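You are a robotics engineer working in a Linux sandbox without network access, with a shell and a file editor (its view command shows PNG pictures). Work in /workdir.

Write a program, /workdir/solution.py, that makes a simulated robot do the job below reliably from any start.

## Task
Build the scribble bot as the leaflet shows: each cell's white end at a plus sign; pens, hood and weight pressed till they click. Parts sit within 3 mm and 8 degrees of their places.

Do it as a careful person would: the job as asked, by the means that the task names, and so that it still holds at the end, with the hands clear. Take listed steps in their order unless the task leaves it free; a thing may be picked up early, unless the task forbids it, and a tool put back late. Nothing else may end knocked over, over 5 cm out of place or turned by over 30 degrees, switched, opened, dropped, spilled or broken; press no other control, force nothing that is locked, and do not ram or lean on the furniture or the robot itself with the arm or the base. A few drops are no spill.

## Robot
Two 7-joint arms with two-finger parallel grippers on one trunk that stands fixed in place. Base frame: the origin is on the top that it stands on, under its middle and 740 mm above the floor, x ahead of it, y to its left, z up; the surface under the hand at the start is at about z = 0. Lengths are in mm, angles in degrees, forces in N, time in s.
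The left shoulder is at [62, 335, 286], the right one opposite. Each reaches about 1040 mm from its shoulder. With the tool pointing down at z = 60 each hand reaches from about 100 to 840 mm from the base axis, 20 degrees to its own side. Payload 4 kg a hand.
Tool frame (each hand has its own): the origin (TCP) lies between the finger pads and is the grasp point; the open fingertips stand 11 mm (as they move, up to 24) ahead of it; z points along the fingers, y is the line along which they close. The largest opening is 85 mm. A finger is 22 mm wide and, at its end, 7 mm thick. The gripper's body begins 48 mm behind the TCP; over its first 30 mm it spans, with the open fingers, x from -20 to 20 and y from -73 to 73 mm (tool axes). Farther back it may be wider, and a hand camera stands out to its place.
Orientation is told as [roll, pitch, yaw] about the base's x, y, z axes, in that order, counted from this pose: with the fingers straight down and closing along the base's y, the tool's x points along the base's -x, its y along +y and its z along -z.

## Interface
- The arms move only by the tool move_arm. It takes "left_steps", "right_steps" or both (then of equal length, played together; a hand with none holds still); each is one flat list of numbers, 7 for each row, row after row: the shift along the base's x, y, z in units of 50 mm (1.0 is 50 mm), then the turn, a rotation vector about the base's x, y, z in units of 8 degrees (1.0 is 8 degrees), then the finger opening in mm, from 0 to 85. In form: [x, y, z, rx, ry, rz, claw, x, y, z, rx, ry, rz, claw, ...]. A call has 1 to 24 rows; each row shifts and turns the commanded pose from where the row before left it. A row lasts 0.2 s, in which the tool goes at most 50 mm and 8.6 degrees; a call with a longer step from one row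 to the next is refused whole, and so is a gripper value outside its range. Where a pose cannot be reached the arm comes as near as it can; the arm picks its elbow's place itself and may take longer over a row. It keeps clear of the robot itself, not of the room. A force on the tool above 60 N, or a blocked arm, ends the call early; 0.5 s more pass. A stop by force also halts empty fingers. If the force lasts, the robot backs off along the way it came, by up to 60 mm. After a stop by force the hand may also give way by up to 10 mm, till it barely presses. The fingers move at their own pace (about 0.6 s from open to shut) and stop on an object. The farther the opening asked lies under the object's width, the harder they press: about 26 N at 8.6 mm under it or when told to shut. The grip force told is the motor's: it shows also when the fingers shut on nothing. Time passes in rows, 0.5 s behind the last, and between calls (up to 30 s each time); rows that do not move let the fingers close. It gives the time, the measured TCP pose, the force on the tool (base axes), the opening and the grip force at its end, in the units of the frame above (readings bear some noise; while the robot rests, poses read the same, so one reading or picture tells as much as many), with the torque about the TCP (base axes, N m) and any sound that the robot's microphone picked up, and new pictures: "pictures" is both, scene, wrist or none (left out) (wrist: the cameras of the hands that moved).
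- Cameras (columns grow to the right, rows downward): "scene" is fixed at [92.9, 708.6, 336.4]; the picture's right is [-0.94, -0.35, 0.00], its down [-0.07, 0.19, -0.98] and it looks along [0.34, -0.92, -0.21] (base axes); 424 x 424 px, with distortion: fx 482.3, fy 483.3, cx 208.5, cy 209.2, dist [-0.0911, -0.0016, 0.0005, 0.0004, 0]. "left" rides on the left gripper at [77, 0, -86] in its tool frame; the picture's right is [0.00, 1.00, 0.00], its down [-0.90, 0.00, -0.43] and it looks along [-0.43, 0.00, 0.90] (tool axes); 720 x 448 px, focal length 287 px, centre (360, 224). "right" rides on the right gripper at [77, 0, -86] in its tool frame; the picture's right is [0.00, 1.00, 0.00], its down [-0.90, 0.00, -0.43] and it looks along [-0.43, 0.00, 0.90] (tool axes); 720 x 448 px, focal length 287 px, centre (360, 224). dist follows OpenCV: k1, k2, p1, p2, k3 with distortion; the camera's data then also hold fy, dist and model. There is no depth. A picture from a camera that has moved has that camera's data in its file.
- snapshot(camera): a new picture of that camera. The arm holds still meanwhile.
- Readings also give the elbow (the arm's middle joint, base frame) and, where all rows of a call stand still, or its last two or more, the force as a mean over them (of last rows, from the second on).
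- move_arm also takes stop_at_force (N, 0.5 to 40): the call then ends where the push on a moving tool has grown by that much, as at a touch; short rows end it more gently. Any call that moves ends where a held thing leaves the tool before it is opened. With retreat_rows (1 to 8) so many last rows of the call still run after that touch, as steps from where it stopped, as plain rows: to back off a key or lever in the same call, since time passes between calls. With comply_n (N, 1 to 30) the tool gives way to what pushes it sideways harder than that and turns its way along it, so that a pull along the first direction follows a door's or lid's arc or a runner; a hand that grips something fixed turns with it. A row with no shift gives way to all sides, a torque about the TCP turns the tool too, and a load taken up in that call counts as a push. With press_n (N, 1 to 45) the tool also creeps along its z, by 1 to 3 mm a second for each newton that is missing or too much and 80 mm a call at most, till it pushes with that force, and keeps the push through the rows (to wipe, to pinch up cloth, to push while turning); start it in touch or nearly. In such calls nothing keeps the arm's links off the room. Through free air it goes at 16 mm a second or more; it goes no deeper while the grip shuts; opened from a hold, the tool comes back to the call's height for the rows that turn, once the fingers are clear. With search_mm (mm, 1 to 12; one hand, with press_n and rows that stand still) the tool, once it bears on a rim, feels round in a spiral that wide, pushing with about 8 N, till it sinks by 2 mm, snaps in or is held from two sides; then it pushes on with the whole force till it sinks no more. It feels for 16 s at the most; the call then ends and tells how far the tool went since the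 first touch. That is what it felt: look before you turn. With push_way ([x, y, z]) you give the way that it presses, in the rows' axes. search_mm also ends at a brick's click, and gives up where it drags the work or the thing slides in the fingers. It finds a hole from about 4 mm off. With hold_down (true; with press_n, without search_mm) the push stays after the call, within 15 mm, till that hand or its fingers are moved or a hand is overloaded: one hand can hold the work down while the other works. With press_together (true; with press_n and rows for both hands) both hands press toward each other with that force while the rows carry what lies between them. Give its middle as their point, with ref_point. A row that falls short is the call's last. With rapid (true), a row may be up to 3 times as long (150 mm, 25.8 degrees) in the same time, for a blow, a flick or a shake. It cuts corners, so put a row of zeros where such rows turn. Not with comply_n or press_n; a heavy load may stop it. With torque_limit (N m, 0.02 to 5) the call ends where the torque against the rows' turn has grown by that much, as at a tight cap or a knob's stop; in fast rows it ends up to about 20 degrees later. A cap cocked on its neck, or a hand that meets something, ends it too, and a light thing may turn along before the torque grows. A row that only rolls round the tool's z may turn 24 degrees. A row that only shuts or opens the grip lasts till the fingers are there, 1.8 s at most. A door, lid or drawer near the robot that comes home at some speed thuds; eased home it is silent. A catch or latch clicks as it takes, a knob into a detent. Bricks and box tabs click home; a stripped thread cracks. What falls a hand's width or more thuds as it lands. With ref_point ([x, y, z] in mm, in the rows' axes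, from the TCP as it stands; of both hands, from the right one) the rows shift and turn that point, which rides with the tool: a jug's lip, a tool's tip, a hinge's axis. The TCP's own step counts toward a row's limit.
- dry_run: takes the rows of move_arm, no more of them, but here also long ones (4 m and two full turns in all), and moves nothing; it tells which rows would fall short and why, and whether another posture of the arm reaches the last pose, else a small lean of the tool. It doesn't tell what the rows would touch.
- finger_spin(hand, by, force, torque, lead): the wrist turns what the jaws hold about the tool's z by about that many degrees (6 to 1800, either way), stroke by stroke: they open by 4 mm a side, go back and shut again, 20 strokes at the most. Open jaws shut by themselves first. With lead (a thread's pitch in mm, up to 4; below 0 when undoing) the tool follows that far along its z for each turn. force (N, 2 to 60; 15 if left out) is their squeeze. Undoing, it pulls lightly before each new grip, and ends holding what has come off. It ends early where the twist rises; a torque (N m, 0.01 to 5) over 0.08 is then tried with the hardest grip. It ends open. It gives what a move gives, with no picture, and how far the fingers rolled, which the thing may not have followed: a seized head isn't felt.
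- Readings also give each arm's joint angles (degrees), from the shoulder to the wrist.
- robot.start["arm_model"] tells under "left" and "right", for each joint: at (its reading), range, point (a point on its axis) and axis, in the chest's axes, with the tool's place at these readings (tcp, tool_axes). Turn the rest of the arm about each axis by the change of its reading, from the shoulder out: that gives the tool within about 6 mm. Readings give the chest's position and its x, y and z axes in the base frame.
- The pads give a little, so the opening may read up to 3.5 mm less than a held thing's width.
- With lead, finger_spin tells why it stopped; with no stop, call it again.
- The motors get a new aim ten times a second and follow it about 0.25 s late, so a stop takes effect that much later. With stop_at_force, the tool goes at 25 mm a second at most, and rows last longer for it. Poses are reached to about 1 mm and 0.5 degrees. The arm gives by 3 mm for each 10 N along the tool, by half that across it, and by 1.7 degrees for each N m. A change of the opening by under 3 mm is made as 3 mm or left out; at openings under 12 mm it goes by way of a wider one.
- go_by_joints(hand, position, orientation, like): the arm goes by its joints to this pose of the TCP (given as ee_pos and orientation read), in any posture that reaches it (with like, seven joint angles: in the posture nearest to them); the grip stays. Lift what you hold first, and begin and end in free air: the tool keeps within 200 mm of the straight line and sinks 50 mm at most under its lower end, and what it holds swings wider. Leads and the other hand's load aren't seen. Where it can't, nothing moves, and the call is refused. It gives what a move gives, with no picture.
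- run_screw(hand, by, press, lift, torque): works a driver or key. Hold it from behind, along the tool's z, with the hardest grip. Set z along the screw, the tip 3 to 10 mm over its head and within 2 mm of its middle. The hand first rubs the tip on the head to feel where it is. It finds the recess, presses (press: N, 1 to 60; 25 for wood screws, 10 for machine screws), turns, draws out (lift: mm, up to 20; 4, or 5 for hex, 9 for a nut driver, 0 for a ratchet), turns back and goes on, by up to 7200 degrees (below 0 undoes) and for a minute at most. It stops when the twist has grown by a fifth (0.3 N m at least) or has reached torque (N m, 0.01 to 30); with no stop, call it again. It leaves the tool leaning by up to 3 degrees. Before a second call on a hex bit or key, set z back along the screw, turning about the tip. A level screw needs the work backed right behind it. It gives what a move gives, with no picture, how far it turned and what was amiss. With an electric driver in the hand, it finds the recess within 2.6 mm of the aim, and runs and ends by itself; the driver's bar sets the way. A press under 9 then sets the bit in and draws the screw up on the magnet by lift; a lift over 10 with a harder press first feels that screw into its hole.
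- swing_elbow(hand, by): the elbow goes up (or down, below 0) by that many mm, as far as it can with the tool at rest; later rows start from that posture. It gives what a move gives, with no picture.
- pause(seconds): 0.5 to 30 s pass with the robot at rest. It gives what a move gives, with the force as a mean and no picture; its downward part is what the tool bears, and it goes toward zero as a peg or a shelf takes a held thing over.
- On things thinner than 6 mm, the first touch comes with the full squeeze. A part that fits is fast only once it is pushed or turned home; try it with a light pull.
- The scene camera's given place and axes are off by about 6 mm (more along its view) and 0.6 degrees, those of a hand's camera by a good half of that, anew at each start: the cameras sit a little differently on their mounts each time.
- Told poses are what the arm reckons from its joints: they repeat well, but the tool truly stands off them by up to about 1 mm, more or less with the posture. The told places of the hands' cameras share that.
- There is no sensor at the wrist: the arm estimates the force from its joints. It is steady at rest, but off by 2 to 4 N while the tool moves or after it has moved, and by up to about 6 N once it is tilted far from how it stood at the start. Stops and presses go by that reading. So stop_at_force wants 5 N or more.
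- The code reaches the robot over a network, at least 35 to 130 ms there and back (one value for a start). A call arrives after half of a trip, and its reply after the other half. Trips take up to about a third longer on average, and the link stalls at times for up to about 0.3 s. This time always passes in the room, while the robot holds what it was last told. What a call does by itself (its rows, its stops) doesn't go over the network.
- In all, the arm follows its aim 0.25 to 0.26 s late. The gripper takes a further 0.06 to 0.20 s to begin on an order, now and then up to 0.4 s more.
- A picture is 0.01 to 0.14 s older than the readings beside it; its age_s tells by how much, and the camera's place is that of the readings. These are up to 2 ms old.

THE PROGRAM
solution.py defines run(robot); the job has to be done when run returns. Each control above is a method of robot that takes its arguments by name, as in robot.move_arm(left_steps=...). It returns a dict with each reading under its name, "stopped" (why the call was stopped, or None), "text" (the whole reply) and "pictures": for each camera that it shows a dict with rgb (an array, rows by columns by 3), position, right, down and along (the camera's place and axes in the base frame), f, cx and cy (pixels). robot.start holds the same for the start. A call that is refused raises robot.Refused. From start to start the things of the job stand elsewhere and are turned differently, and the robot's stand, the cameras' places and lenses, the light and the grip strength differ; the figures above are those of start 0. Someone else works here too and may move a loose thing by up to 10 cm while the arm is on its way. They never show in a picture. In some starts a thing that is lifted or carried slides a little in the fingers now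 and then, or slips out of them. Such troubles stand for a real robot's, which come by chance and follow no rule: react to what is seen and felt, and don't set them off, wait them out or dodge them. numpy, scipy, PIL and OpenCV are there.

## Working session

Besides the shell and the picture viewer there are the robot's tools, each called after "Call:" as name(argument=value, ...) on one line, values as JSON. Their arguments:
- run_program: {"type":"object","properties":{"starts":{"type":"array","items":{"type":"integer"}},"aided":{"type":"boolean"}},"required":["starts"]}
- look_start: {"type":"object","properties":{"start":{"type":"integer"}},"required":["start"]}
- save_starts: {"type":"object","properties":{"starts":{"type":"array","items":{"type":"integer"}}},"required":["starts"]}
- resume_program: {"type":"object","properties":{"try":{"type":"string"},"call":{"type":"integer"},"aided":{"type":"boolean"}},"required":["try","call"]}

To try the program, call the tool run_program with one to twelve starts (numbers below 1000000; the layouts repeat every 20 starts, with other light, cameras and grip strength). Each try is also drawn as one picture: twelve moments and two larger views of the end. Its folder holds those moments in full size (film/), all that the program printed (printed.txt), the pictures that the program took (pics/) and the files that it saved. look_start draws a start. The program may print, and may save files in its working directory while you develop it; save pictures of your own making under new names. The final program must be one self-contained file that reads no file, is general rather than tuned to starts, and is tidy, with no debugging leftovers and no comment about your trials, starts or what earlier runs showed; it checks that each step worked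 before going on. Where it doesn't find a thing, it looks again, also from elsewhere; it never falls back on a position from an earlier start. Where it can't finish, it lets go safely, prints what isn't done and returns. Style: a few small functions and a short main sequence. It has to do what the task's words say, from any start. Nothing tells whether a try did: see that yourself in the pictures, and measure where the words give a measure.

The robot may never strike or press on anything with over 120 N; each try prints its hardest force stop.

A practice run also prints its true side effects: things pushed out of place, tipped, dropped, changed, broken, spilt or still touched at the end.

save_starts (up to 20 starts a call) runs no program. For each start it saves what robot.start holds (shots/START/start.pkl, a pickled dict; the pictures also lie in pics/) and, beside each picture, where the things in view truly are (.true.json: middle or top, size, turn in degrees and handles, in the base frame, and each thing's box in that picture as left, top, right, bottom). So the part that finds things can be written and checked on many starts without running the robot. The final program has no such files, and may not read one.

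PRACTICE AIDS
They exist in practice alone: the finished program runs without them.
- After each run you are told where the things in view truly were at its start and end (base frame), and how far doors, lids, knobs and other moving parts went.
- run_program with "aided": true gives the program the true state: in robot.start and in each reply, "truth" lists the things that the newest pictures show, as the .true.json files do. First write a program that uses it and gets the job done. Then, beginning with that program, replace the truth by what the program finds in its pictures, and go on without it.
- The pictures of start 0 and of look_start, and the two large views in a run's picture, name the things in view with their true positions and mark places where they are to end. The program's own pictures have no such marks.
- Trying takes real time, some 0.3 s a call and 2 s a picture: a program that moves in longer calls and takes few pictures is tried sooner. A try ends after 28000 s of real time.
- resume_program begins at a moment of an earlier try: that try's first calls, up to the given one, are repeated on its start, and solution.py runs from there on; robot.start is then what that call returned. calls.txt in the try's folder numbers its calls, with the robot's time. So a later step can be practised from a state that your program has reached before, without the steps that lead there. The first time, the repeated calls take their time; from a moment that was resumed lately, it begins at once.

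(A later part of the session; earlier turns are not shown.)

View /workdir/runs/033_start123457/film.png

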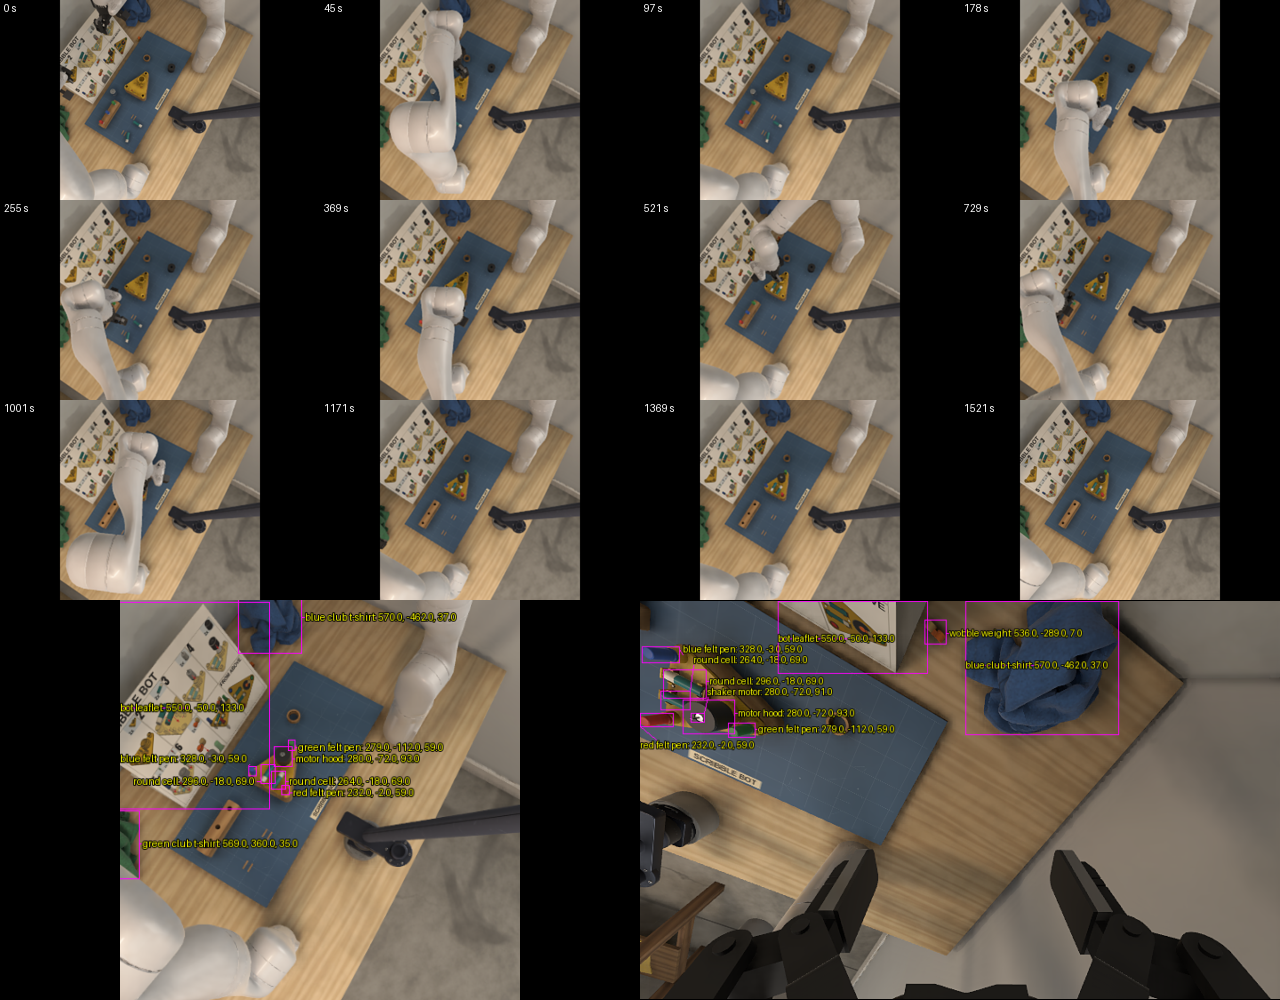

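```bash
cd /workdir && ls runs/033_start123457/pics | grep png | tr '\n' ' '; echo; cat mo.py; cat src/g_plan.py
```

```text
000_left.png 000_right.png 000_scene.png 013_left.png 020_left.png 027_left.png 034_left.png 044_right.png 051_right.png 058_right.png 065_right.png 072_right.png 078_right.png 084_right.png 089_right.png 095_right.png 100_right.png 110_left.png 115_left.png 121_left.png 128_left.png 134_left.png 146_right.png 162_left.png 169_left.png 175_left.png 187_right.png 197_right.png 201_right.png 212_right.png 218_right.png 227_left.png 234_left.png 240_left.png 251_right.png 264_right.png 267_right.png 279_right.png 285_right.png 292_right.png 298_right.png 304_right.png 312_right.png 327_right.png 330_right.png 340_right.png 347_right.png 353_right.png 360_right.png 366_right.png 377_left.png 389_left.png 392_left.png 406_right.png 412_right.png 428_left.png 434_left.png 441_left.png 448_left.png 461_left.png 464_left.png 478_right.png 484_right.png 500_left.png 506_left.png 513_left.png 520_left.png 531_left.png 534_left.png 546_left.png 552_left.png 564_left.png 571_left.png 577_left.png 584_left.png 594_left.png 597_left.png 608_left.png 614_left.png 629_right.png 636_right.png 642_right.png 649_right.png 660_right.png 666_right.png 673_right.png 679_right.png 684_right.png 689_right.png 694_right.png 699_right.png 704_right.png 712_left.png 718_left.png 726_right.png 732_right.png 738_right.png 745_right.png 750_right.png 755_right.png 760_right.png 765_right.png 770_right.png 778_left.png 783_left.png 792_right.png 797_right.png 802_right.png 807_right.png 812_right.png 817_right.png 825_left.png 830_left.png 839_right.png 844_right.png 849_right.png 854_right.png 862_left.png 867_left.png 872_left.png 878_left.png 886_right.png 891_right.png 896_right.png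 901_right.png 906_right.png 911_right.png 919_left.png 924_left.png 
import sys,cv2,numpy as np
# mo.py out cols scale file[:x0,y0,x1,y1][@r] ...
out,cols,sc=sys.argv[1],int(sys.argv[2]),float(sys.argv[3]); ims=[]
for a in sys.argv[4:]:
    r=a.endswith('@r'); a=a[:-2] if r else a
    f,_,c=a.partition(':'); im=cv2.imread(f)
    if c: x0,y0,x1,y1=map(int,c.split(',')); im=im[y0:y1,x0:x1]
    if r: im=im[::-1,::-1]
    im=cv2.resize(im,None,fx=sc,fy=sc,interpolation=cv2.INTER_CUBIC if sc>1 else cv2.INTER_AREA)
    cv2.putText(im,f.split('/')[-1][:-4],(3,12),0,.45,(0,255,255),1); ims.append(im)
h=max(i.shape[0] for i in ims); w=max(i.shape[1] for i in ims)
ims=[np.pad(i,((0,h-i.shape[0]),(0,w-i.shape[1]),(0,0))) for i in ims]
while len(ims)%cols: ims.append(ims[0]*0)
cv2.imwrite(out,np.vstack([np.hstack(ims[i:i+cols]) for i in range(0,len(ims),cols)]))
# ---------------------------------------------------------------- planning grips

Goal = namedtuple('Goal', 'cost pose is_seat')
WIDE, NARROW = 9, 4.5  # how much wider than a part the open fingers stand


class Grip:
    """A part in a hand, or as it will be held."""

    def __init__(self, hand, part, hold, held, play):
        self.hand, self.part, self.hold, self.play = hand, part, hold, play
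        self.held = held  # the part's pose in the tool frame

    def tool(self, pose):
        """The tool pose that brings the part to a pose. A lying roller is rolled so that the tool is over it."""
        if self.part.round and abs(pose.axis[2]) < 0.5:
            pose = pose.spun(twist(pose.R @ self.held.R[2], -UP, pose.axis))
        return pose @ self.held.inverse()

    def firm(self):
        return abs(self.hand.width - self.hold.width) < 4.5

    def pose(self):
        return self.hand.pose @ self.held


def tool_at(point, hold, R, relief):
    """The cost, tool pose and play of a hold. In a tight place the fingers open less, or sit off its point."""
    best = np.inf, None, None
    for play, aside in product((WIDE, NARROW), (0, -3, 3, -5, 5, -7, 7)):
        extra = aside ** 2 / 2 + 6 * (WIDE - play)
        if extra < best[0]:
            tool = Pose(point + R @ [aside, 0, hold.depth - fingertips(hold.width)], R)
            cost, tool = relief.cleared(tool, gripper(hold.width + play), max(0, hold.depth - 1.5))
            best = min(best, (cost + extra, tool, play), key=itemgetter(0))
    return best


def grips(bench, part, pose, relief, leans=range(-45, 46, 15)):
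    """The ways to take a part at a pose, each with its cost."""
    for hold in part.holds:
        along = pose.R @ unit(np.array(hold.line or UP))
        for yaw, lean in product(heading(along) * (abs(along[2]) < 0.9) + np.arange(0, 360, 15), leans):
            R = pointing_down(UP, yaw, lean).R
            line = along * (along @ R[:, 1]) if hold.line else R[:, 1] - along * (along @ R[:, 1])
            if angle(line, R[:, 1]) < 8:
                cost, tool, play = tool_at(pose(hold.point), hold, swing(R[:, 1], line) @ R, relief)
                cost += 0.4 * abs(lean) + 30 * part.holds.index(hold)
                for hand in bench.hands:
                    if tool and part.missed(tool) < 2 and hand.reaches(tool):
                        effort = bench.effort(hand, tool.p) / 2 + 70 * part.missed(tool)
                        yield cost + effort, Grip(hand, part, hold, tool.inverse() @ pose, play)


def seat_goals(bench, part):
    seat = bench.deck @ part.seat
    spins = range(0, 360, 15) if part.round and seat.axis[2] > 0.5 else [0]
    return [Goal(0, seat.spun(spin), True) for spin in spins]


def board_goals(bench, part, relief):
    """Poses on free spots of the board. They cost what it takes to go on from there to the seat."""
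    points = table_grid(bench.board, (-90, 90), (-280, 280), GROUNDS[1])
    room = relief.room(points)
    for place, tilt, yaw in product(peaks(room * (room > 30), points, 8, 55), part.rests, range(0, 360, 30)):
        R = turn(UP * yaw) @ turn([tilt, 0, 0])
        pose = Pose(place + UP * lowest(part.shape, R), R)
        if yaw == 0 or tilt or not part.round:
            onward = min((cost + 3 * angle(grip.tool(part.seat).axis, -UP)
                          for cost, grip in grips(bench, part, pose, relief, (-45, 0, 45))), default=np.inf)
        yield Goal(onward - relief.room(place) / 4, pose, False)


def best_plan(ways, goals, relief, attempt):
    """The cheapest grip and goal that go together, or None. Later attempts vary the choice."""
    chance, options = np.random.default_rng(attempt), []
    for (cost, grip), goal in product(ways, goals):
        tool = grip.tool(goal.pose)
        tilt = angle(tool.axis, -UP)
        if tilt < (grip.part.lean if goal.is_seat else 50) and abs(tool.R[2, 1]) < 0.2:
            cost += goal.cost + (2 if goal.is_seat else 0.5) * tilt + 4 * attempt * chance.random()
            options.append((cost, grip, goal, tool))
    least, best = np.inf, None
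    for cost, grip, goal, tool in sorted(options, key=itemgetter(0)):
        if cost < least:
            play, lift = (2, 1.5) if goal.is_seat else (WIDE, 12)
            extra, raised = relief.cleared(tool, gripper(grip.hold.width + play), lift)
            if cost + extra < least and grip.hand.reaches(tool):
                least, best = cost + extra, (grip, goal._replace(pose=raised @ grip.held))
    return best


def plan(bench, part, attempt, grip=None, to_seat=True):
    """A grip, unless the part is held already, and a goal: its seat if that can be, else a spot on the board."""
    relief = bench.relief(part)
    ways = [(0, grip)] if grip else list(grips(bench, part, part.pose, relief))
    direct = [way for way in ways if to_seat and way[1].hold is part.holds[0]]
    return (best_plan(direct, seat_goals(bench, part), relief, attempt)
            or best_plan(ways, board_goals(bench, part, relief), relief, attempt) or (grip, None))


def courses(bench, part, relief, attempt):
    """Free straight ways from a part to where it could be gripped: (frame at its foot with x ahead, length)."""
    along = heading(part.pose.axis if part.round else part.pose.R[:, 0])
    yaws = np.r_[along, along + 180, heading(bench.board.R[:, 0]) + np.arange(0, 360, 15)]
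    foot = part.pose.p[2] - lowest(part.shape, part.pose.R)
    for length, yaw in product((40, 80, 130, 200, 280, 360), np.random.default_rng(attempt).permutation(yaws)):
        course = level(*part.pose.p[:2], foot + 3, yaw)
        if (relief.gaps(np.linspace(course.p, course([length, 0, 0])))[0] > 0
                and any(grips(bench, part, part.pose.moved(course.R[:, 0] * length), relief, [0]))):
            yield course, length


def shoves(bench, part, attempt):
    """Ways to push a part out of a corner with the shut fingers: (hand, first and last tool pose)."""
    relief, slants = bench.relief(part), ((0, 0, 0), (0, 20, 0), (0, -20, 0), (15, 0, 0), (-15, 0, 0))
    for course, length in courses(bench, part, relief, attempt):
        way, points = course.R[:, 0], course.inverse()(part.pose(skin(part.shape)))
        for aside, slant, yaw in product((0, 7, -7), slants, range(0, 360, 90)):
            behind = points[abs(points[:, 1] - aside) < 13, 0].min() - 14
            tip = course @ pointing_down([behind, aside, 0], yaw) @ Pose(0 * UP, turn(slant))
            swept = np.vstack([gripper(0) + tip.R.T @ way * s for s in range(0, length + 6, 5)])
            cost, first = relief.cleared(tip.moved(-tip.axis * fingertips(0)), swept, np.ptp(points[:, 2]) / 2)
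            for hand in bench.hands:
                if cost < np.inf and hand.reaches(first) and hand.reaches(first.moved(way * length)):
                    yield hand, first, first.moved(way * (length + 5))
```

```bash
cd /workdir && cat src/h_steps.py
```

```text
# ---------------------------------------------------------------- the steps

def pick(bench, grip):
    """Takes a part, after a last look at it. Tells whether the fingers have it."""
    hand, part = grip.hand, grip.part
    tool = part.pose @ grip.held.inverse()
    hand.move(opening=grip.hold.width + grip.play)
    if not (bench.bring(hand, tool) and hand.move(tool.moved(UP * 50))):
        return False
    views = [hand.look()]
    pose = fit(part.shape, search(part.shape, [part.pose], views, grid(5, 1))[0], views, (2, 2, 0.01, 0.01, 0.01, 3))
    if match(part.shape, pose, views)[0] > CONFIRMED:
        part.pose, tool = pose, pose @ grip.held.inverse()
    elif not part.missed(tool):  # at first it may have been moved; if it is found there again, it is only hidden
        return False
    if not (hand.move(tool.moved(UP * 35)) and hand.feel(tool, 8)):
        return False
    hand.move(opening=0)
    grip.held = hand.pose.inverse() @ part.pose
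    return grip.firm()


def shove(bench, part, attempt):
    """Pushes a part out of a corner in which it cannot be gripped, unless it is caught in its seat."""
    part.misses.clear()
    for hand, first, last in islice(shoves(bench, part, attempt), 0 if bench.at_seat(part) else 1):
        if (bench.bring(hand, first) and hand.move(first.moved(UP * 50), opening=0)
                and hand.feel(first, 8) and hand.feel(last, 10)):
            part.pose = part.pose.moved(last.p - first.p)
        hand.rise()


def carry(bench, grip, tool):
    """Takes a held part to above a tool pose, slowly and low, so that a slip does little harm."""
    hand, relief = grip.hand, bench.relief(grip.part)
    body = np.vstack([gripper(grip.hold.width), grip.held(skin(grip.part.shape))])
    for laps in (0, 1, -1):
        way = between(hand.aim.at_height(0), tool.at_height(0), 20, laps)
        height = 25 - min(relief.gaps(pose(body))[-1] for pose in way)
        if height < TRAVEL_HEIGHT and hand.follows([pose.at_height(height) for pose in way]):
            return (hand.move(hand.aim.at_height(height), step=25)
                    and hand.move(tool.at_height(height), step=20, laps=laps))
    return hand.travel(tool)


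def measure_held(grip, view):
    """Measures how a part sits in the fingers. The farther it seems to have slipped, the plainer that must show."""
    shape, point = grip.part.shape, np.array(grip.hold.point)
    shifts, swings = grid(17, 1)[:, [0, 2, 1]], np.arange(-92, 93, 4)
    doubts = np.add.outer(np.minimum(0.004 * abs(swings), 0.08),
                          np.linalg.norm(shifts @ view.tool.R.T * [0.008, 0.008, 0.004], axis=1))
    views = [copy(view)]
    views[0].tool = level(0, 0)
    held = grip.held.moved([0, -grip.held(point)[1], 0])
    swung = [held.turned_about(point, (0, by, 0)) for by in swings]
    best = np.unravel_index(np.argmax([match(shape, pose, views, shifts) for pose in swung] - doubts), doubts.shape)
    slid = fit(shape, swung[best[0]].moved(shifts[best[1]]), views, (1.5, 0.3, 1, 0.5, 3, 3))
    held = fit(shape, held, views, (1.5, 0.3, 0.5, 0.5, 2, 3))
    grip.held = slid if match(shape, slid, views)[0] - doubts[best] > match(shape, held, views)[0] + 0.12 else held


def measure_deck(bench, views):
    """Measures the deck again, as it has some play on its stand. Tells whether it is still there."""
    for view in views:
        view.screens += bench.screens()
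    deck = fit(bench.assembly(), bench.deck, views, (1.5, 1.5, 0.01, 0.01, 0.01, 1), (4, 2, 1.5))
    if match(bench.assembly(), deck, views)[0] < GLIMPSED:
        return False
    bench.deck = deck
    for part in bench.parts:
        if part.seated:
            part.pose = deck @ part.seat
    return True


def line_up(bench, grip, goal, clearance):
    """Brings a held part over its goal and measures both. Gives the tool pose that puts it there, or None."""
    hand, relative, planned = grip.hand, bench.deck.inverse() @ goal.pose, grip.tool(goal.pose)
    for height in (clearance + 35, clearance + 12):
        if not (hand.move(grip.tool(bench.deck @ relative).moved(UP * height), step=25) and grip.firm()):
            return None
        view = hand.look()
        measure_held(grip, view)
        view.screens.append((grip.part.shape, grip.pose()))
        if angle(grip.tool(goal.pose).axis, planned.axis) > 15 or goal.is_seat and not measure_deck(bench, [view]):
            return None
    return grip.tool(bench.deck @ relative)


def insert(bench, grip, goal):
    """Lowers a held part into its seat; a narrow one is probed for, straight down. Tells whether it went in."""
    hand, part = grip.hand, grip.part
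    tool = line_up(bench, grip, goal, part.entry)
    for shift in sorted(grid(part.probing, 1.1), key=np.linalg.norm):
        if not (tool and hand.move(tool.moved(shift + UP * (part.entry + 4))) and grip.firm()):
            break
        hand.feel(tool.moved(shift - 4 * UP))
        hand.press(10)
        if bench.catches() > 0 or hand.pose.p[2] - tool.p[2] < max(4, part.entry / 5) and grip.firm():
            return True
        hand.move(hand.aim.at_height(tool.p[2] + part.entry + 12), step=25)
    return False


def set_down(bench, grip, goal):
    """Lowers a held part onto the board. Tells whether it got there."""
    tool = line_up(bench, grip, goal, 0)
    if tool:
        grip.hand.feel(tool.moved(-UP))
    return bool(tool)


def let_go(grip, play):
    grip.hand.move(opening=grip.hold.width + play)
    grip.hand.rise()


def deliver(bench, grip, goal):
    """Puts a held part into its seat, or else down on the board, and notes where it should now be."""
    hand, part, placed = grip.hand, grip.part, False
    try:
        for attempt in range(1, 6):
            if goal and carry(bench, grip, grip.tool(goal.pose)):
                placed = insert(bench, grip, goal) if goal.is_seat else set_down(bench, grip, goal)
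            if placed or not grip.firm():
                break
            _, goal = plan(bench, part, attempt, grip, to_seat=attempt < 4)
    finally:
        if not placed and grip.firm():
            hand.feel(hand.aim.at_height(0))
        elif not placed:
            print(f'The {part.name} slipped from the fingers.')
        part.pose = grip.pose() if placed else grip.pose().at_height(30)
        let_go(grip, NARROW if placed and goal.is_seat else WIDE)


def shown_in_seat(bench, part, views):
    """Tells whether some pictures show a part straight in its seat. One with a catch may yet stand a little high."""
    shape, seat = part.shape, bench.deck @ part.seat
    for view in views:
        view.screens = bench.screens(part)
    turned = [seat.turned_about(middle(shape.drums[0]), UP * yaw) for yaw in ([0] if part.round else range(-24, 25, 3))]
    pose = fit(shape, search(shape, turned, views, grid(0, 1))[0], views, (2, 2, 2, 4, 4, 6), (4, 2, 1.5))
    straight = angle(pose.axis, seat.axis) < 7 if part.round else np.linalg.norm(turn_between(pose.R, seat.R)) < 6
    near = np.linalg.norm(pose.p - seat.p) < (3 if part.straddle is None else 4.5)
    return straight and near and match(shape, pose, views)[0] > CONFIRMED


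def in_seat(bench, part):
    """Tells whether a part is to be seen in its seat, from one pair of sides or another."""
    return any(shown_in_seat(bench, part, bench.look_at(bench.deck(part.seat.p), around(2, start), (190,)))
               for start in (30, 120))


def press_on(bench, part):
    """Presses on a part in its seat with the fingertips, harder and harder, till a catch is heard."""
    drum, relief, before = part.shape.drums[0], bench.relief(part), bench.catches()
    place = part.pose([drum.x, drum.y, drum.high + fingertips(part.straddle)])
    tools = [pointing_down(place, heading(bench.deck.R[:, 0]) + yaw) for yaw in range(0, 360, 30)]
    options = [(bench.effort(hand, place) + angle(tool.R[:, 0], hand.pose.R[:, 0]) / 30, hand, tool)
               for hand, tool in product(bench.hands, tools)
               if hand.reaches(tool) and relief.gaps(tool(gripper(part.straddle)))[0] > 0]
    for _, hand, tool in sorted(options, key=itemgetter(0))[:3]:
        if bench.catches() <= before and bench.bring(hand, tool) and hand.move(tool.moved(UP * 40), part.straddle):
            hand.feel(tool.moved(-3 * UP))
            for force in (22, 28, 35):
                if bench.catches() <= before:
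                    hand.press(force)
            hand.rise()


def click_home(bench, part):
    """Presses a part home if it has a catch, and the earlier ones if one has popped. Tells whether they all hold."""
    due = int(part.straddle is not None)
    for other in bench.parts:
        if other is part or other.seated and 'pop' in bench.sounds:
            if other.straddle is not None and bench.catches() < due:
                press_on(bench, other)
    return bench.catches() >= due


def install(bench, part):
    """Fetches a part and seats it; one that lies badly is first turned on the board."""
    bench.sounds.clear()
    for attempt in range(12):
        locate(bench, part, attempt)
        grip, goal = plan(bench, part, attempt)
        if not grip:
            shove(bench, part, attempt)
        elif pick(bench, grip):
            deliver(bench, grip, goal)
        else:
            part.misses.append(part.pose @ grip.held.inverse())
            let_go(grip, grip.play)
        if bench.catches() > 0 or bench.at_seat(part) and in_seat(bench, part):
            part.pose = bench.deck @ part.seat
            if not click_home(bench, part):
                raise Trouble(f'a catch does not hold as the {part.name} is seated')
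            part.seated = True
            return
    raise Trouble(f'the {part.name} could not be seated')


def inspect(bench):
    """Looks the finished bot over, and puts back a cell that has come out."""
    views = bench.look_at(bench.deck.p + UP * 80, around(3), (200,))
    measure_deck(bench, views)
    for part in bench.parts:
        if part.shape is not MOTOR:
            part.seated = shown_in_seat(bench, part, views) or in_seat(bench, part)
            if not part.seated and part.shape is CELL:
                install(bench, part)


def prepare(bench, start):
    """Finds the deck, calibrates the cameras on it and takes stock of the table."""
    find_deck(bench, start)
    views = [view for hand in bench.hands for view in calibrate(bench, hand)]
    bench.board = bench.deck
    bench.parts = kit(plus_ends(bench, views))
    views = survey(bench)
    find_furniture(bench, views)
    for part in bench.parts:
        update(bench, part, views, FOUND)


def run(robot):
    bench = Bench(robot)
    try:
        prepare(bench, robot.start)
        for part in bench.parts:
            install(bench, part)
        inspect(bench)
    except (Trouble, robot.Refused) as trouble:
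        print(f'Stopped: {trouble}.')
    for hand in bench.hands:
        hand.rise(380)
    undone = [part.name for part in bench.parts if not part.seated]
    print('Not done: ' + ', '.join(undone) if undone else 'The scribble bot is built.')
```

```bash
cd /workdir && R=runs/033_start123457/pics && python mo.py /tmp/m1.png 3 0.6 $R/000_right.png $R/072_right.png $R/078_right.png $R/084_right.png $R/089_right.png $R/629_right.png $R/636_right.png $R/642_right.png $R/649_right.png $R/660_right.png $R/666_right.png $R/673_right.png $R/679_right.png $R/684_right.png $R/689_right.png && cat src/a_head.py src/b_shapes.py
```

```text
"""Builds the scribble bot: cells, motor, hood, pens and weight, in the leaflet's order.

Parts are found by colour and measured by fitting their shapes to the hand cameras' pictures.
Lengths are in mm, angles in degrees, forces in N; poses are in the robot's base frame.
"""
import re
from collections import namedtuple
from copy import copy
from functools import lru_cache
from itertools import islice, product
from operator import itemgetter

import cv2
import numpy as np
from scipy.optimize import least_squares
from scipy.spatial.transform import Rotation

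UP = np.array([0., 0., 1.])


class Trouble(Exception):
    """A step did not work."""


# ---------------------------------------------------------------- geometry

def unit(v):
    return v / (np.linalg.norm(v, axis=-1, keepdims=True) + 1e-9)


def turn(vector):
    """Rotation matrix of a rotation vector in degrees."""
    return cv2.Rodrigues(np.radians(np.asarray(vector, float)))[0]


def heading(v):
    return np.degrees(np.arctan2(v[1], v[0]))


def turn_between(a, b):
    """The rotation vector in degrees that takes axes a to axes b."""
    return Rotation.from_matrix(b @ a.T).as_rotvec(degrees=True)


def angle(a, b):
    return np.degrees(np.arccos(np.clip(unit(a) @ unit(b), -1, 1)))


def twist(a, b, axis):
    """The turn about an axis that takes direction a nearest to direction b."""
    return np.degrees(np.arctan2(np.cross(a, b) @ axis, a @ b - (a @ axis) * (b @ axis)))


def swing(a, b):
    """The shortest rotation that takes direction a to direction b."""
    return turn(unit(np.cross(a, b) + [1e-7, 0, 0]) * angle(a, b))


class Pose(namedtuple('Pose', 'p R')):
    """A frame: its origin and its axes as columns."""

    def __call__(self, points):
        return np.asarray(points, float) @ self.R.T + self.p

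    def __matmul__(self, other):
        return Pose(self(other.p), self.R @ other.R)

    def inverse(self):
        return Pose(-self.p @ self.R, self.R.T)

    def moved(self, shift, rotation=(0, 0, 0)):
        return Pose(self.p + shift, turn(rotation) @ self.R)

    def turned_about(self, point, rotation):
        """The pose after a turn about one of its own points."""
        return self.moved(self(point) - self.moved(0, rotation)(point), rotation)

    def spun(self, degrees):
        return Pose(self.p, self.R @ turn(UP * degrees))

    def at_height(self, z):
        return Pose(np.r_[self.p[:2], z], self.R)

    @property
    def axis(self):
        return self.R[:, 2]


def level(x, y, z=0, yaw=0):
    return Pose(np.array([x, y, z], float), turn(UP * yaw))


def pointing_down(position, yaw, lean=0):
    """A tool pose with the fingers down, leant about the line along which they close."""
    return Pose(np.asarray(position, float), turn(UP * yaw) @ turn([0, 180 + lean, 0]))


# ---------------------------------------------------------------- shapes

Drum = namedtuple('Drum', 'radius low high colour x y', defaults=(None, 0, 0))  # along z; a rim if it has no height
Shape = namedtuple('Shape', 'drums corners', defaults=((),))


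def circle(radius, spacing):
    """Unit vectors round the z axis, about so far apart on that radius."""
    angles = np.linspace(0, 2 * np.pi, int(2 * np.pi * radius / spacing) + 4, endpoint=False)
    return np.c_[np.cos(angles), np.sin(angles), 0 * angles]


def disc(x, y, radius, z, spacing=3):
    return circle(radius, spacing) * radius + [x, y, z]


def slab(x, y, half_x, half_y, z):
    return np.array([(x + a * half_x, y + b * half_y, z) for a, b in ((-1, -1), (1, -1), (1, 1), (-1, 1))], float)


def lines(corners, spacing):
    """Points along the sides of a polygon."""
    return np.vstack([np.linspace(a, b, int(np.linalg.norm(b - a) / spacing) + 1, endpoint=False)
                      for a, b in zip(corners, np.roll(corners, -1, 0))])


def cloud(low, high):
    """Points throughout a box."""
    return np.array(list(product(*(np.linspace(a, b, (b - a) // 12 + 2) for a, b in zip(low, high)))))


def middle(drum):
    return np.array([drum.x, drum.y, (drum.low + drum.high) / 2])


def hull(drum):
    return np.vstack([disc(drum.x, drum.y, drum.radius, z) for z in np.linspace(drum.low, drum.high, 4)])


def skin(shape):
    return np.vstack([hull(drum) for drum in shape.drums])


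def lowest(shape, R):
    """How far a shape reaches under its origin when it is turned by R."""
    return -(skin(shape) @ R[2]).min()


def hidden(shape, points, eye):
    """Which points a shape's drums hide from an eye, all in the shape's frame."""
    ray, result = eye - points + 1e-6, np.zeros(len(points), bool)
    for drum in shape.drums:
        if drum.high > drum.low:
            ends = np.sort((np.array([[drum.low + 0.2], [drum.high - 0.2]]) - points[:, 2]) / ray[:, 2], axis=0)
            offset = points[:, :2] - [drum.x, drum.y]
            nearest = -(offset * ray[:, :2]).sum(1) / (ray[:, :2] ** 2).sum(1)
            along = np.clip(nearest, np.maximum(ends[0], 0), ends[1])
            result |= (ends[1] > 0) & (np.hypot(*(offset + along[:, None] * ray[:, :2]).T) < drum.radius - 0.1)
    return result


def outline(shape, eye, spacing=2):
    """Points on the edges of a shape that an eye in its frame sees, and the edges' directions."""
    if not shape.drums:
        points = lines(shape.corners, 15)
        directions = np.roll(points, -1, 0) - points
        return points + directions / 2, unit(directions)
    pieces = []
    for drum in shape.drums:
        ring, foot = circle(drum.radius, spacing), np.array([drum.x, drum.y, 0])
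        pieces += [(foot + ring * drum.radius + UP * z, np.cross(UP, ring)) for z in {drum.low, drum.high}]
        toward = (eye - foot) * [1, 1, 0]
        spread = np.degrees(np.arccos(min(1, drum.radius / np.linalg.norm(toward))))
        heights = np.arange(drum.low + spacing / 2, drum.high, spacing)[:, None] * UP
        pieces += [(foot + turn(UP * side) @ unit(toward) * drum.radius + heights, 0 * heights + UP)
                   for side in (-spread, spread)]
    points, directions = map(np.vstack, zip(*pieces))
    seen = ~hidden(shape, points, eye)
    return points[seen], directions[seen]


def fingertips(opening):
    """How far the fingertips stand ahead of the TCP."""
    return np.sqrt(57.5 ** 2 - (37 - (85.4 - opening) / 2) ** 2) - 33


@lru_cache
def gripper(opening):
    """Points on the fingers, the gripper's body, its camera and the wrist, in the tool frame."""
    tip, half, knuckle = fingertips(opening), opening / 2, 62 + 0.13 * opening
    fingers = [(0, 11, half + 7), (6, 11, half + 13), (26, 13.5, half + 13), (38, 13.5, half + 13), (45, 14, half + 30),
               (60, 20, half + 34), (77, 20, (half + 38 + knuckle) / 2), (95, 20, knuckle), (110, 20, knuckle)]
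    slabs = [slab(0, side * (half + outer) / 2, wide, (outer - half) / 2, tip - back)
             for back, wide, outer in fingers for side in (-1, 1)]
    boxes = [cloud((-20, -40, -80), (20, 40, -48)), cloud((45, -22, -110), (95, 22, -75)),
             cloud((95, -22, -110), (105, 22, -100)), cloud((-60, -25, -110), (-20, 25, -85))]
    wrist = [disc(0, 0, 46, z, 12) for z in (*range(-80, -200, -15), *range(-200, -330, -40))]
    return np.vstack([lines(corners, 6) for corners in slabs] + boxes + wrist)


# ---------------------------------------------------------------- the kit

CELL = Shape([Drum(7, -24.7, 11, 'teal'), Drum(7, 11, 24.7, 'white')])
MOTOR = Shape([Drum(13.8, -18.7, 18.7, 'steel'), Drum(5, 18.7, 20.7), Drum(1.1, 20.7, 33.2), Drum(4, -24.3, -18.7)])
HOOD = Shape([Drum(20.3, -16.5, 16.5, 'black'), Drum(18.3, -16.5, -16.5),
              *[Drum(5.5, 16.5, 16.5)] * 3])  # the hole counts thrice, as it tells the ends apart
WEIGHT = Shape([Drum(6.7, -6, 6, 'orange', -9), Drum(7.4, -6, 6, 'brass', 9), Drum(4, -6, 2, 'orange', -0.5),
                Drum(1.5, -6, -6, x=-9)])
PENS = {colour: Shape([Drum(6.6, 15.7, 44.7, colour), Drum(8, 12, 15.7), Drum(6, -33, 12), Drum(1, -45, -33)])
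        for colour in ('green', 'blue', 'red')}

# The deck and the board share their origin, which lies on the table; x points away from the robot.
SOCKETS = {'green': (0, -62), 'blue': (48, 48.5), 'red': (-48, 48.5)}
CUP, BAYS, BAY_Y = (0, -22), (16, -16), 32.2
DECK = Shape([Drum(radius, 73.5, 73.5, None, *place) for place in SOCKETS.values() for radius in (5.9, 9.5)]
             + [Drum(radius, 83.5, 83.5, None, *CUP) for radius in (13.9, 17.3)])
BOARD = Shape([], slab(0, 0, 150, 320, 12))
LEAFLET = Shape([], np.array([(0, -210, 2), (148, -210, 265), (148, 210, 265), (0, 210, 2)], float))
GROUNDS = (0, 12, 62.5)  # the tops of the table, the board and the deck's plate

# What the hand has to keep clear of, as the tops of convex blocks.
DECK_BLOCKS = ([np.vstack([disc(*place, 14, 62.5) for place in SOCKETS.values()]), disc(*CUP, 20.5, 83.5)]
               + [disc(*place, 9.5, 73.5) for place in SOCKETS.values()]
               + [slab(x, BAY_Y + y, 11, 7, 74) for x in BAYS for y in (-22.5, 22.5)])
BOARD_BLOCKS = ([BOARD.corners, slab(55, 210, 16, 76, 54), disc(55, -160, 20, 25)]
                + [slab(x, y, 2.5, 12, 15) for x in (-62.5, -47.5) for y in (160, 255)]
                + [disc(290, y, 108, 78) for y in (-410, 410)]  # the shirts
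                + [slab(0, -650, 600, 110, 1000), slab(490, 0, 100, 900, 1000)])  # the walls, with room for an elbow
LEAFLET_BLOCKS = [slab(100 + x / 2, 0, 100 - x / 2, 210, 1.8 * x + 3) for x in range(148)]
ROBOT_BLOCKS = [disc(0, 0, 70, 500), disc(60, 330, 50, 330), disc(60, -330, 50, 330)]

# A hold: the point between the pads, the width there, how far the fingertips pass that point,
# and the line along which they close (None: any line across the part's axis).
Hold = namedtuple('Hold', 'point width depth line', defaults=(None,))


class Part:
    """A part of the kit, and what is known of it."""

    def __init__(self, name, shape, holds, tilts, rests, seat, entry, lean=25, straddle=None, probing=0):
        self.name, self.shape, self.holds = name, shape, holds
        self.tilts = tilts  # how it may be found: turns about its x
        self.rests = rests  # those in which it may be set down
        self.seat, self.entry = seat, entry  # its place on the deck, and how far it sinks to get there
        self.lean = lean  # how far the tool may lean as it seats it
        self.straddle = straddle  # if it has to click: the opening of the fingers that press on it
        self.probing = probing  # how far to the sides its seat is probed for
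        self.round = all(drum.x == 0 for drum in shape.drums)
        self.pose, self.seated = None, False
        self.misses = []  # tool poses in which the fingers failed to take it

    def missed(self, tool):
        """How often the fingers failed to take it from about this tool pose."""
        return sum(np.linalg.norm(np.r_[(tool.p - miss.p) * 2, turn_between(miss.R, tool.R)]) < 40
                   for miss in self.misses)


def kit(plus_ends):
    """The parts in the leaflet's order. plus_ends tells for each bay which way along y its plus sign lies."""
    cell_holds = [Hold((0, 0, 0), 14, 4.5), Hold((0, 0, 0), 49.5, 4.5, (0, 0, 1)),
                  *(Hold((0, 0, z), 14, 4.5) for z in (-18, 18))]
    motor_holds = [Hold((0, 0, 10), 27.6, 8), Hold((0, 0, -2.8), 41, -6.5, (0, 0, 1))]
    hood_holds = [Hold((0, 0, 4), 40.6, 10), Hold((0, 0, 0), 33, -6, (0, 0, 1))]
    weight_holds = [Hold((-9, 0, 0), 13.5, 4.5, (0, 1, 0)),
                    *(Hold((0.3, 0, 0), 31.5, 4.5, (1, y, 0)) for y in (0, 0.35, -0.35)),
                    Hold((0, 0, 0), 12, 4.5, (0, 0, 1))]
    pen_holds = [Hold((0, 0, 32), 13.5, 11), Hold((0, 0, -3), 12, 4.5), Hold((0, 0, -22), 12, 4.5)]
    cell_seats = [level(x, BAY_Y, 69).moved(0, (-90 * end, 0, 0)) for x, end in zip(BAYS, plus_ends)]
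    weight_seat = level(CUP[0], CUP[1] - 9, 118, -90)
    return [
        *(Part('cell', CELL, cell_holds, (0, 90, 180), (90,), seat, 14, lean=9) for seat in cell_seats),
        Part('motor', MOTOR, motor_holds, (0, 25, 90), (0, 90), level(*CUP, 86.8), 21),
        Part('hood', HOOD, hood_holds, (0, 25, 90, 155, 180), (0, 90, 180), level(*CUP, 92.5), 44, straddle=20),
        *(Part(colour + ' pen', PENS[colour], pen_holds, (0, 90), (90,), level(*place, 59), 60, lean=50, straddle=0)
          for colour, place in SOCKETS.items()),
        Part('weight', WEIGHT, weight_holds, (0, 90, 180, 270), (0, 90, 180, 270), weight_seat, 8,
             straddle=0, probing=2.5)]
```

View /tmp/m1.png

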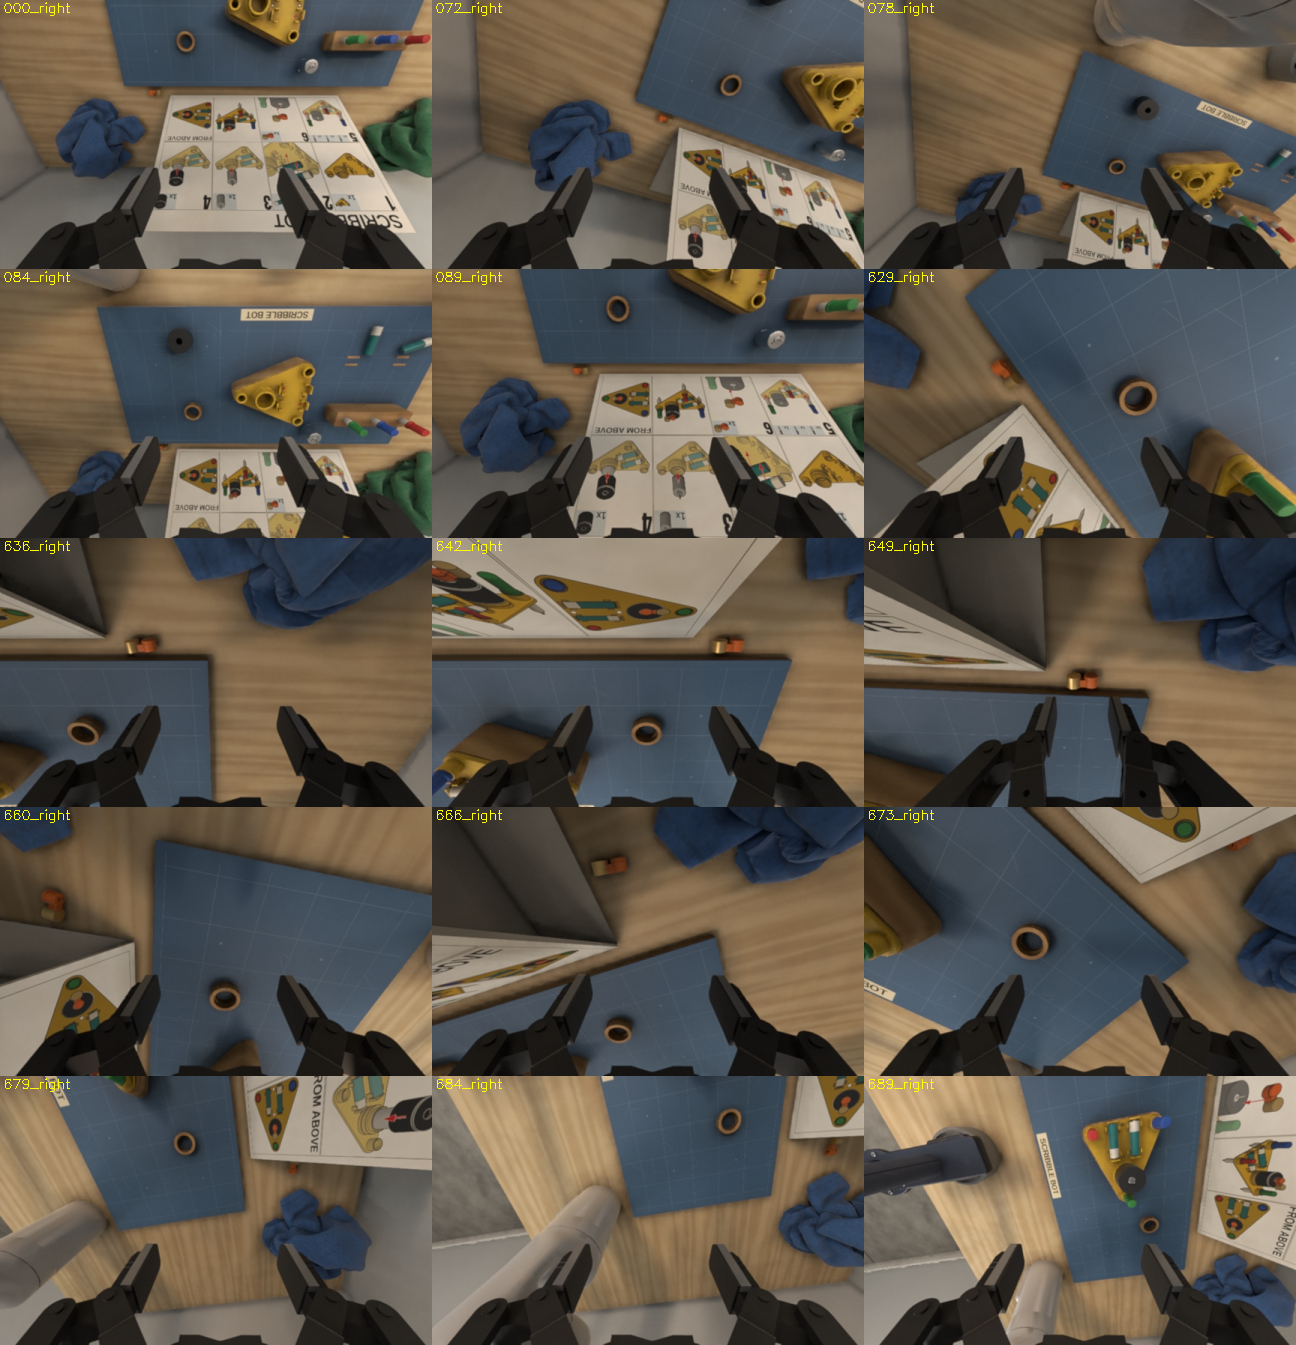

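```bash
cd /workdir && cat src/c_view.py src/d_fit.py
```

```text
# ---------------------------------------------------------------- pictures

# Ranges of log(red / green), log(blue / green) and log brightness, counted from the board's blue.
COLOURS = {
    'board': ((-0.08, 0.08), (-0.08, 0.06), (-1, 1)), 'yellow': ((0.3, 0.6), (-1.7, -0.85), (-1, 2)),
    'teal': ((-0.8, -0.17), (-0.3, -0.15), (-1, 2)), 'white': ((0.2, 0.31), (-0.32, -0.2), (0.3, 2)),
    'steel': ((0.17, 0.27), (-0.27, -0.16), (-0.1, 2)), 'black': ((0.19, 0.3), (-0.26, -0.15), (-3, -0.3)),
    'orange': ((0.66, 1.2), (-1.3, -0.55), (-1, 2)), 'brass': ((0.28, 0.46), (-0.8, -0.55), (-1, 2)),
    'green': ((-0.7, -0.22), (-1, -0.52), (-1, 2)), 'blue': ((-0.45, 0.08), (0.2, 0.6), (-1, 2)),
    'red': ((0.8, 1.7), (-0.45, -0.12), (-1, 2))}


def sample(image, pixels):
    """An image's values at pixel positions of any shape; zero outside it."""
    flat = np.asarray(pixels, np.float32).reshape(-1, 2)
    padded = np.resize(flat, (len(flat) // 500 + 1, 500, 2))
    values = cv2.remap(image, padded, None, cv2.INTER_LINEAR).reshape(-1, *image.shape[2:])
    return values[:len(flat)].reshape(np.shape(pixels)[:-1] + image.shape[2:])


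def blurred(image, sigma):
    return cv2.GaussianBlur(image.astype(np.float32), (0, 0), sigma)


class View:
    """A picture of a hand's camera, with the hand's pose and the things that may stand in the way."""

    def __init__(self, hand, picture):
        self.hand, self.tool, self.width, self.screens = hand, hand.pose, min(hand.width, 85), []
        self.focal, self.centre = picture['f'], np.array([picture['cx'], picture['cy']])
        self.rgb = blurred(picture['rgb'], 0.6)
        red, green, blue = np.log(self.rgb + 4).transpose(2, 0, 1)
        self.tones = np.dstack([red - green, blue - green, (red + green + blue) / 3])
        dx, dy = (cv2.Sobel(np.log(self.rgb + 15), -1, *order, scale=1 / 8) for order in ((1, 0), (0, 1)))
        energy = (dx ** 2 + dy ** 2).sum(2, keepdims=True)
        self.faint = np.sqrt(0.03 ** 2 + 4 * np.median(energy))  # the contrast of a barely visible edge
        doubled = np.dstack([(dx ** 2 - dy ** 2).sum(2), 2 * (dx * dy).sum(2)])  # cosine and sine of twice its angle
        self.grain = blurred(doubled / (energy + self.faint ** 2), 0.8)

    def camera(self):
        lens = self.hand.lens
        return self.tool @ self.hand.mount @ Pose(lens[:3], turn(lens[3:6]))

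    def project(self, points):
        seen = self.camera().inverse()(points)
        return seen[..., :2] / np.maximum(seen[..., 2:], 1) * self.focal * (1 + self.hand.lens[6] / 100) + self.centre

    def shows(self, points):
        """Which points are in the picture and not behind the fingers or other things."""
        eye, local = self.hand.mount.p, self.tool.inverse()(points)
        share = np.minimum(1, (fingertips(self.width) - eye[2]) / np.maximum(local[:, 2] - eye[2], 1e-3))
        passing = eye + share[:, None] * (local - eye)
        shown = (passing[:, 0] > 13) | ((abs(passing[:, 1]) < self.width / 2 + 2) & (passing[:, 0] > -45))
        for shape, pose in self.screens:
            shown &= ~hidden(shape, pose.inverse()(points), pose.inverse()(self.camera().p))
        return shown & (abs(self.project(points) - self.centre) < self.centre - 4).all(1)

    def likeness(self, colour, pixels):
        """How much some pixels have a colour, 0 to 1."""
        tones = sample(self.tones, pixels) - self.hand.board_tone
        excess = (tones - np.clip(tones, *np.transpose(COLOURS[colour]))) / [0.05, 0.05, 0.25]
        return np.exp(-(excess ** 2).sum(-1))

    def trace(self, shape, pose):
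        """The visible edges of a shape: points in its frame, their pixels and the normals there."""
        points, directions = outline(shape, pose.inverse()(self.camera().p))
        shown = self.shows(pose(points))
        pixels, ahead = self.project(pose([points[shown], (points + 0.1 * directions)[shown]]))
        return points[shown], pixels, unit(ahead - pixels)[:, ::-1] * [1, -1]

    def edges(self, shape, pose, reach):
        """Where the picture has an edge near each point of a shape's outline, and how distinct it is."""
        points, pixels, normals = self.trace(shape, pose)
        offsets = np.arange(-reach - 0.75, reach + 0.8, 0.25)
        across = pixels[:, None] + offsets[:, None] * normals[:, None]
        profile = np.mean([sample(self.rgb, across + k * normals[:, None, ::-1] * [1, -1]) for k in (-1, 0, 1)], 0)
        slope = np.linalg.norm(profile[:, 4:] - profile[:, :-4], axis=2)
        before, here, after = slope[:, :-2], slope[:, 1:-1], slope[:, 2:]
        contrast = here / (profile[:, 3:-3].mean(2) + 15)
        clarity = contrast ** 2 / (contrast ** 2 + self.faint ** 2) * (here >= np.maximum(before, after))
        best = np.arange(len(points)), np.argmax(clarity * contrast ** 0.3 * np.exp(-(offsets[3:-3] / reach) ** 2), 1)
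        between = ((before - after) / (before - 2 * here + after - 1e-6))[best] / 8
        found = pixels + (offsets[3:-3][best[1]] + np.clip(between, -0.2, 0.2))[:, None] * normals
        return self, points, found, normals, clarity[best]


# ---------------------------------------------------------------- fitting shapes to pictures

LOOSE = (3, 3, 3, 10, 10, 10)  # how far a fit may shift and turn a guess


def grid(reach, step, ball=False):
    """Shifts that fill a level disc, or a ball."""
    line = np.arange(-(reach // step), reach // step + 1.) * step
    shifts = np.array(list(product(line, line, line if ball else [0])))
    return shifts[np.linalg.norm(shifts, axis=1) <= reach]


def match(shape, pose, views, shifts=np.zeros((1, 3))):
    """How well the pictures show a shape's edges and colours at a pose, for each of some shifts of it."""
    def shifted(view, points):
        pixels = view.project(points)
        return pixels + np.tensordot(shifts, view.project(points + np.eye(3)[:, None]) - pixels, 1)

    edges, colours = [np.zeros((len(shifts), 20))], [np.zeros((len(shifts), 1))]
    for view in views:
        points, _, normals = view.trace(shape, pose)
        doubled = np.c_[normals[:, 0] ** 2 - normals[:, 1] ** 2, 2 * normals.prod(1)]
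        edges.append(np.einsum('snk,nk->sn', sample(view.grain, shifted(view, pose(points))), doubled))
        for drum in shape.drums:
            if drum.colour:
                core = pose([(drum.x, drum.y, z) for z in np.linspace(drum.low, drum.high, 7)[1::2]])
                colours.append(view.likeness(drum.colour, shifted(view, core[view.shows(core)])))
    return np.hstack(edges).mean(1) + 0.4 * np.hstack(colours).mean(1)


def search(shape, poses, views, shifts):
    """Each pose at its best shift, the best matching first."""
    scores = [match(shape, pose, views, shifts) for pose in poses]
    order = np.argsort([-score.max() for score in scores])
    return [poses[i].moved(shifts[scores[i].argmax()]) for i in order]


def solve(edges, pose, prior, spread, hand=None):
    """The pose that best meets some edges and lies within a spread (shift, turn) of a prior one.

    With a hand, its camera's calibration is adjusted too.
    """
    def misfit(x):
        if hand:
            hand.lens = x[6:]
        trial = prior.moved(x[:3], x[3:6])
        errors = [((view.project(trial(points)) - found) * normals).sum(1) for view, points, found, normals, _ in edges]
        return np.concatenate([np.arctan(error) * weight for error, weight in zip(errors, weights)] + [x / spread])

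    weights = [edge[4] * 12 / np.sqrt(len(edge[4]) + 20) for edge in edges]
    start = np.r_[pose.p - prior.p, turn_between(prior.R, pose.R)]
    if hand:
        start, spread = np.r_[start, hand.lens], np.r_[spread, 5, 5, 6, 0.5, 0.5, 0.5, 0.6]
    step = least_squares(lambda x: misfit(start + x), 0 * start, max_nfev=8, ftol=1e-3, x_scale=10).x
    misfit(start + step)
    return prior.moved((start + step)[:3], (start + step)[3:6])


def fit(shape, prior, views, spread, reaches=(3, 2, 1.5), hand=None):
    """Settles a shape on the edges near a pose."""
    pose = prior
    for reach in reaches:
        pose = solve([view.edges(shape, pose, reach) for view in views], pose, prior, spread, hand)
    return pose


def ground_map(colour, views, points, leaflet=None):
    """How much the pictures agree that each point of a grid has a colour. The leaflet's prints don't count."""
    flat, total, count = points.reshape(-1, 3), np.zeros(points.size // 3), 0.3
    for view in views:
        shown = view.shows(flat)
        if leaflet:
            eye, local = leaflet.inverse()(view.camera().p), leaflet.inverse()(flat)
            normal = np.cross(*np.diff(LEAFLET.corners[:3], axis=0))
            hit = eye + (local - eye) * (eye @ normal / ((eye - local) @ normal))[:, None]
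            shown &= ~((abs(hit[:, 1]) < 215) & (hit[:, 2] > -5) & (hit[:, 2] < eye[2]))
        total, count = total + view.likeness(colour, view.project(flat)) * shown, count + shown
    return (total / count).reshape(points.shape[:-1])


def peaks(strength, points, count, apart=25):
    """The points at the highest peaks of a map."""
    for _ in range(count):
        if strength.max() > 0.06:
            place = points[np.unravel_index(strength.argmax(), strength.shape)]
            strength = strength * (np.linalg.norm((points - place)[..., :2], axis=-1) > apart)
            yield place


def placings(part, place, attitudes):
    """Poses with a part's coloured patch at a place, for each (yaw, pitch, tilt) that doesn't look like another."""
    marks = np.array([[drum.x, drum.y, drum.high] for drum in part.shape.drums])
    turns = Rotation.from_euler('ZYX', list(attitudes), degrees=True).as_matrix()
    distinct = {tuple(np.round(marks @ R.T, 1).ravel() + 0): R for R in turns}.values()
    return [Pose(place - R @ middle(part.shape.drums[0]), R) for R in distinct]


def resting(part, place, relief, views):
    """Guesses for a part that stands or lies as it usually does, or where it is expected."""
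    near = relief.heights(place + grid(30, 5))
    attitudes = ((yaw, 0, tilt) for tilt in part.tilts for yaw in range(0, 360, 45 if tilt % 90 else 15))
    poses = [pose.at_height(ground + lowest(part.shape, pose.R)) for pose in placings(part, place, attitudes)
             for ground in GROUNDS if (abs(near - ground) < 1).any()]
    poses += [part.pose] if part.pose and np.linalg.norm((part.pose.p - place)[:2]) < 30 else []
    return search(part.shape, poses, views, grid(14, 2))


def askew(part, place, relief, views):
    """Guesses for a part that leans on something."""
    points = place + grid(27, 3, ball=True)
    colour = ground_map(part.shape.drums[0].colour, views, points)
    attitudes = (product(range(0, 360, 15), [0], range(0, 181, 15)) if part.round
                 else product(range(0, 360, 30), (-40, -20, 0, 20, 40), range(0, 360, 45)))
    poses = placings(part, points[colour >= 0.8 * colour.max()].mean(0), attitudes)
    poses = [pose for pose in poses if pose.p[2] > lowest(part.shape, pose.R) - 10]
    best = search(part.shape, poses, views, grid(7, 2, ball=True))[:6]
    return search(part.shape, [fit(part.shape, pose, views, LOOSE) for pose in best], views, grid(6, 1.5, ball=True))


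def at_rest(part, pose):
    """A fitted pose, levelled and set on the ground where it nearly is so."""
    ups = [turn([tilt, 0, 0])[2] for tilt in part.tilts if tilt % 90 == 0]
    if part.round:
        ups = [turn(UP * (heading(pose.R[2]) - 90)) @ up for up in ups]
    up = pose.R @ max(ups, key=lambda up: up @ pose.R[2])
    R = swing(up, UP) @ pose.R if angle(up, UP) < 6 else pose.R
    height = min((ground + lowest(part.shape, R) for ground in GROUNDS), key=lambda z: abs(z - pose.p[2]))
    return Pose(pose.p, R).at_height(height if abs(height - pose.p[2]) < 4 else pose.p[2])


def right_way_up(pose, views):
    """The weight's pose, turned over if need be: the hole in its hub, a dark spot, marks its underside."""
    hub, doubt = WEIGHT.drums[0], 0
    for view in views:
        facing = unit(view.camera().p - pose.p) @ pose.axis
        centre, ring = (pose(disc(hub.x, 0, radius, hub.high * np.sign(facing))) for radius in (0.7, 4))
        if abs(facing) > 0.65 and view.shows(ring).all():
            inner, outer = (sample(view.tones, view.project(points))[:, 2] for points in (centre, ring))
            doubt += facing * (np.median(outer) - inner.min() - 0.3)
    return pose.moved(0, 180 * pose.R[:, 0]) if doubt > 0 else pose


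def recognise(part, place, relief, views, guesses):
    """The best match and pose for a part whose coloured patch was seen at a place."""
    views = sorted(views, key=lambda v: np.linalg.norm(v.camera().p - place) + 1e3 * ~v.shows(place[None])[0])[:3]
    fits = [fit(part.shape, pose, views, LOOSE) for pose in guesses(part, place, relief, views)[:6]]
    fits = [right_way_up(pose, views) if part.shape is WEIGHT else pose for pose in fits]
    scores = [match(part.shape, pose, views)[0] + 0.005 * pose.axis[2] for pose in fits]
    return (max(scores), at_rest(part, fits[np.argmax(scores)])) if fits else (0, None)
```

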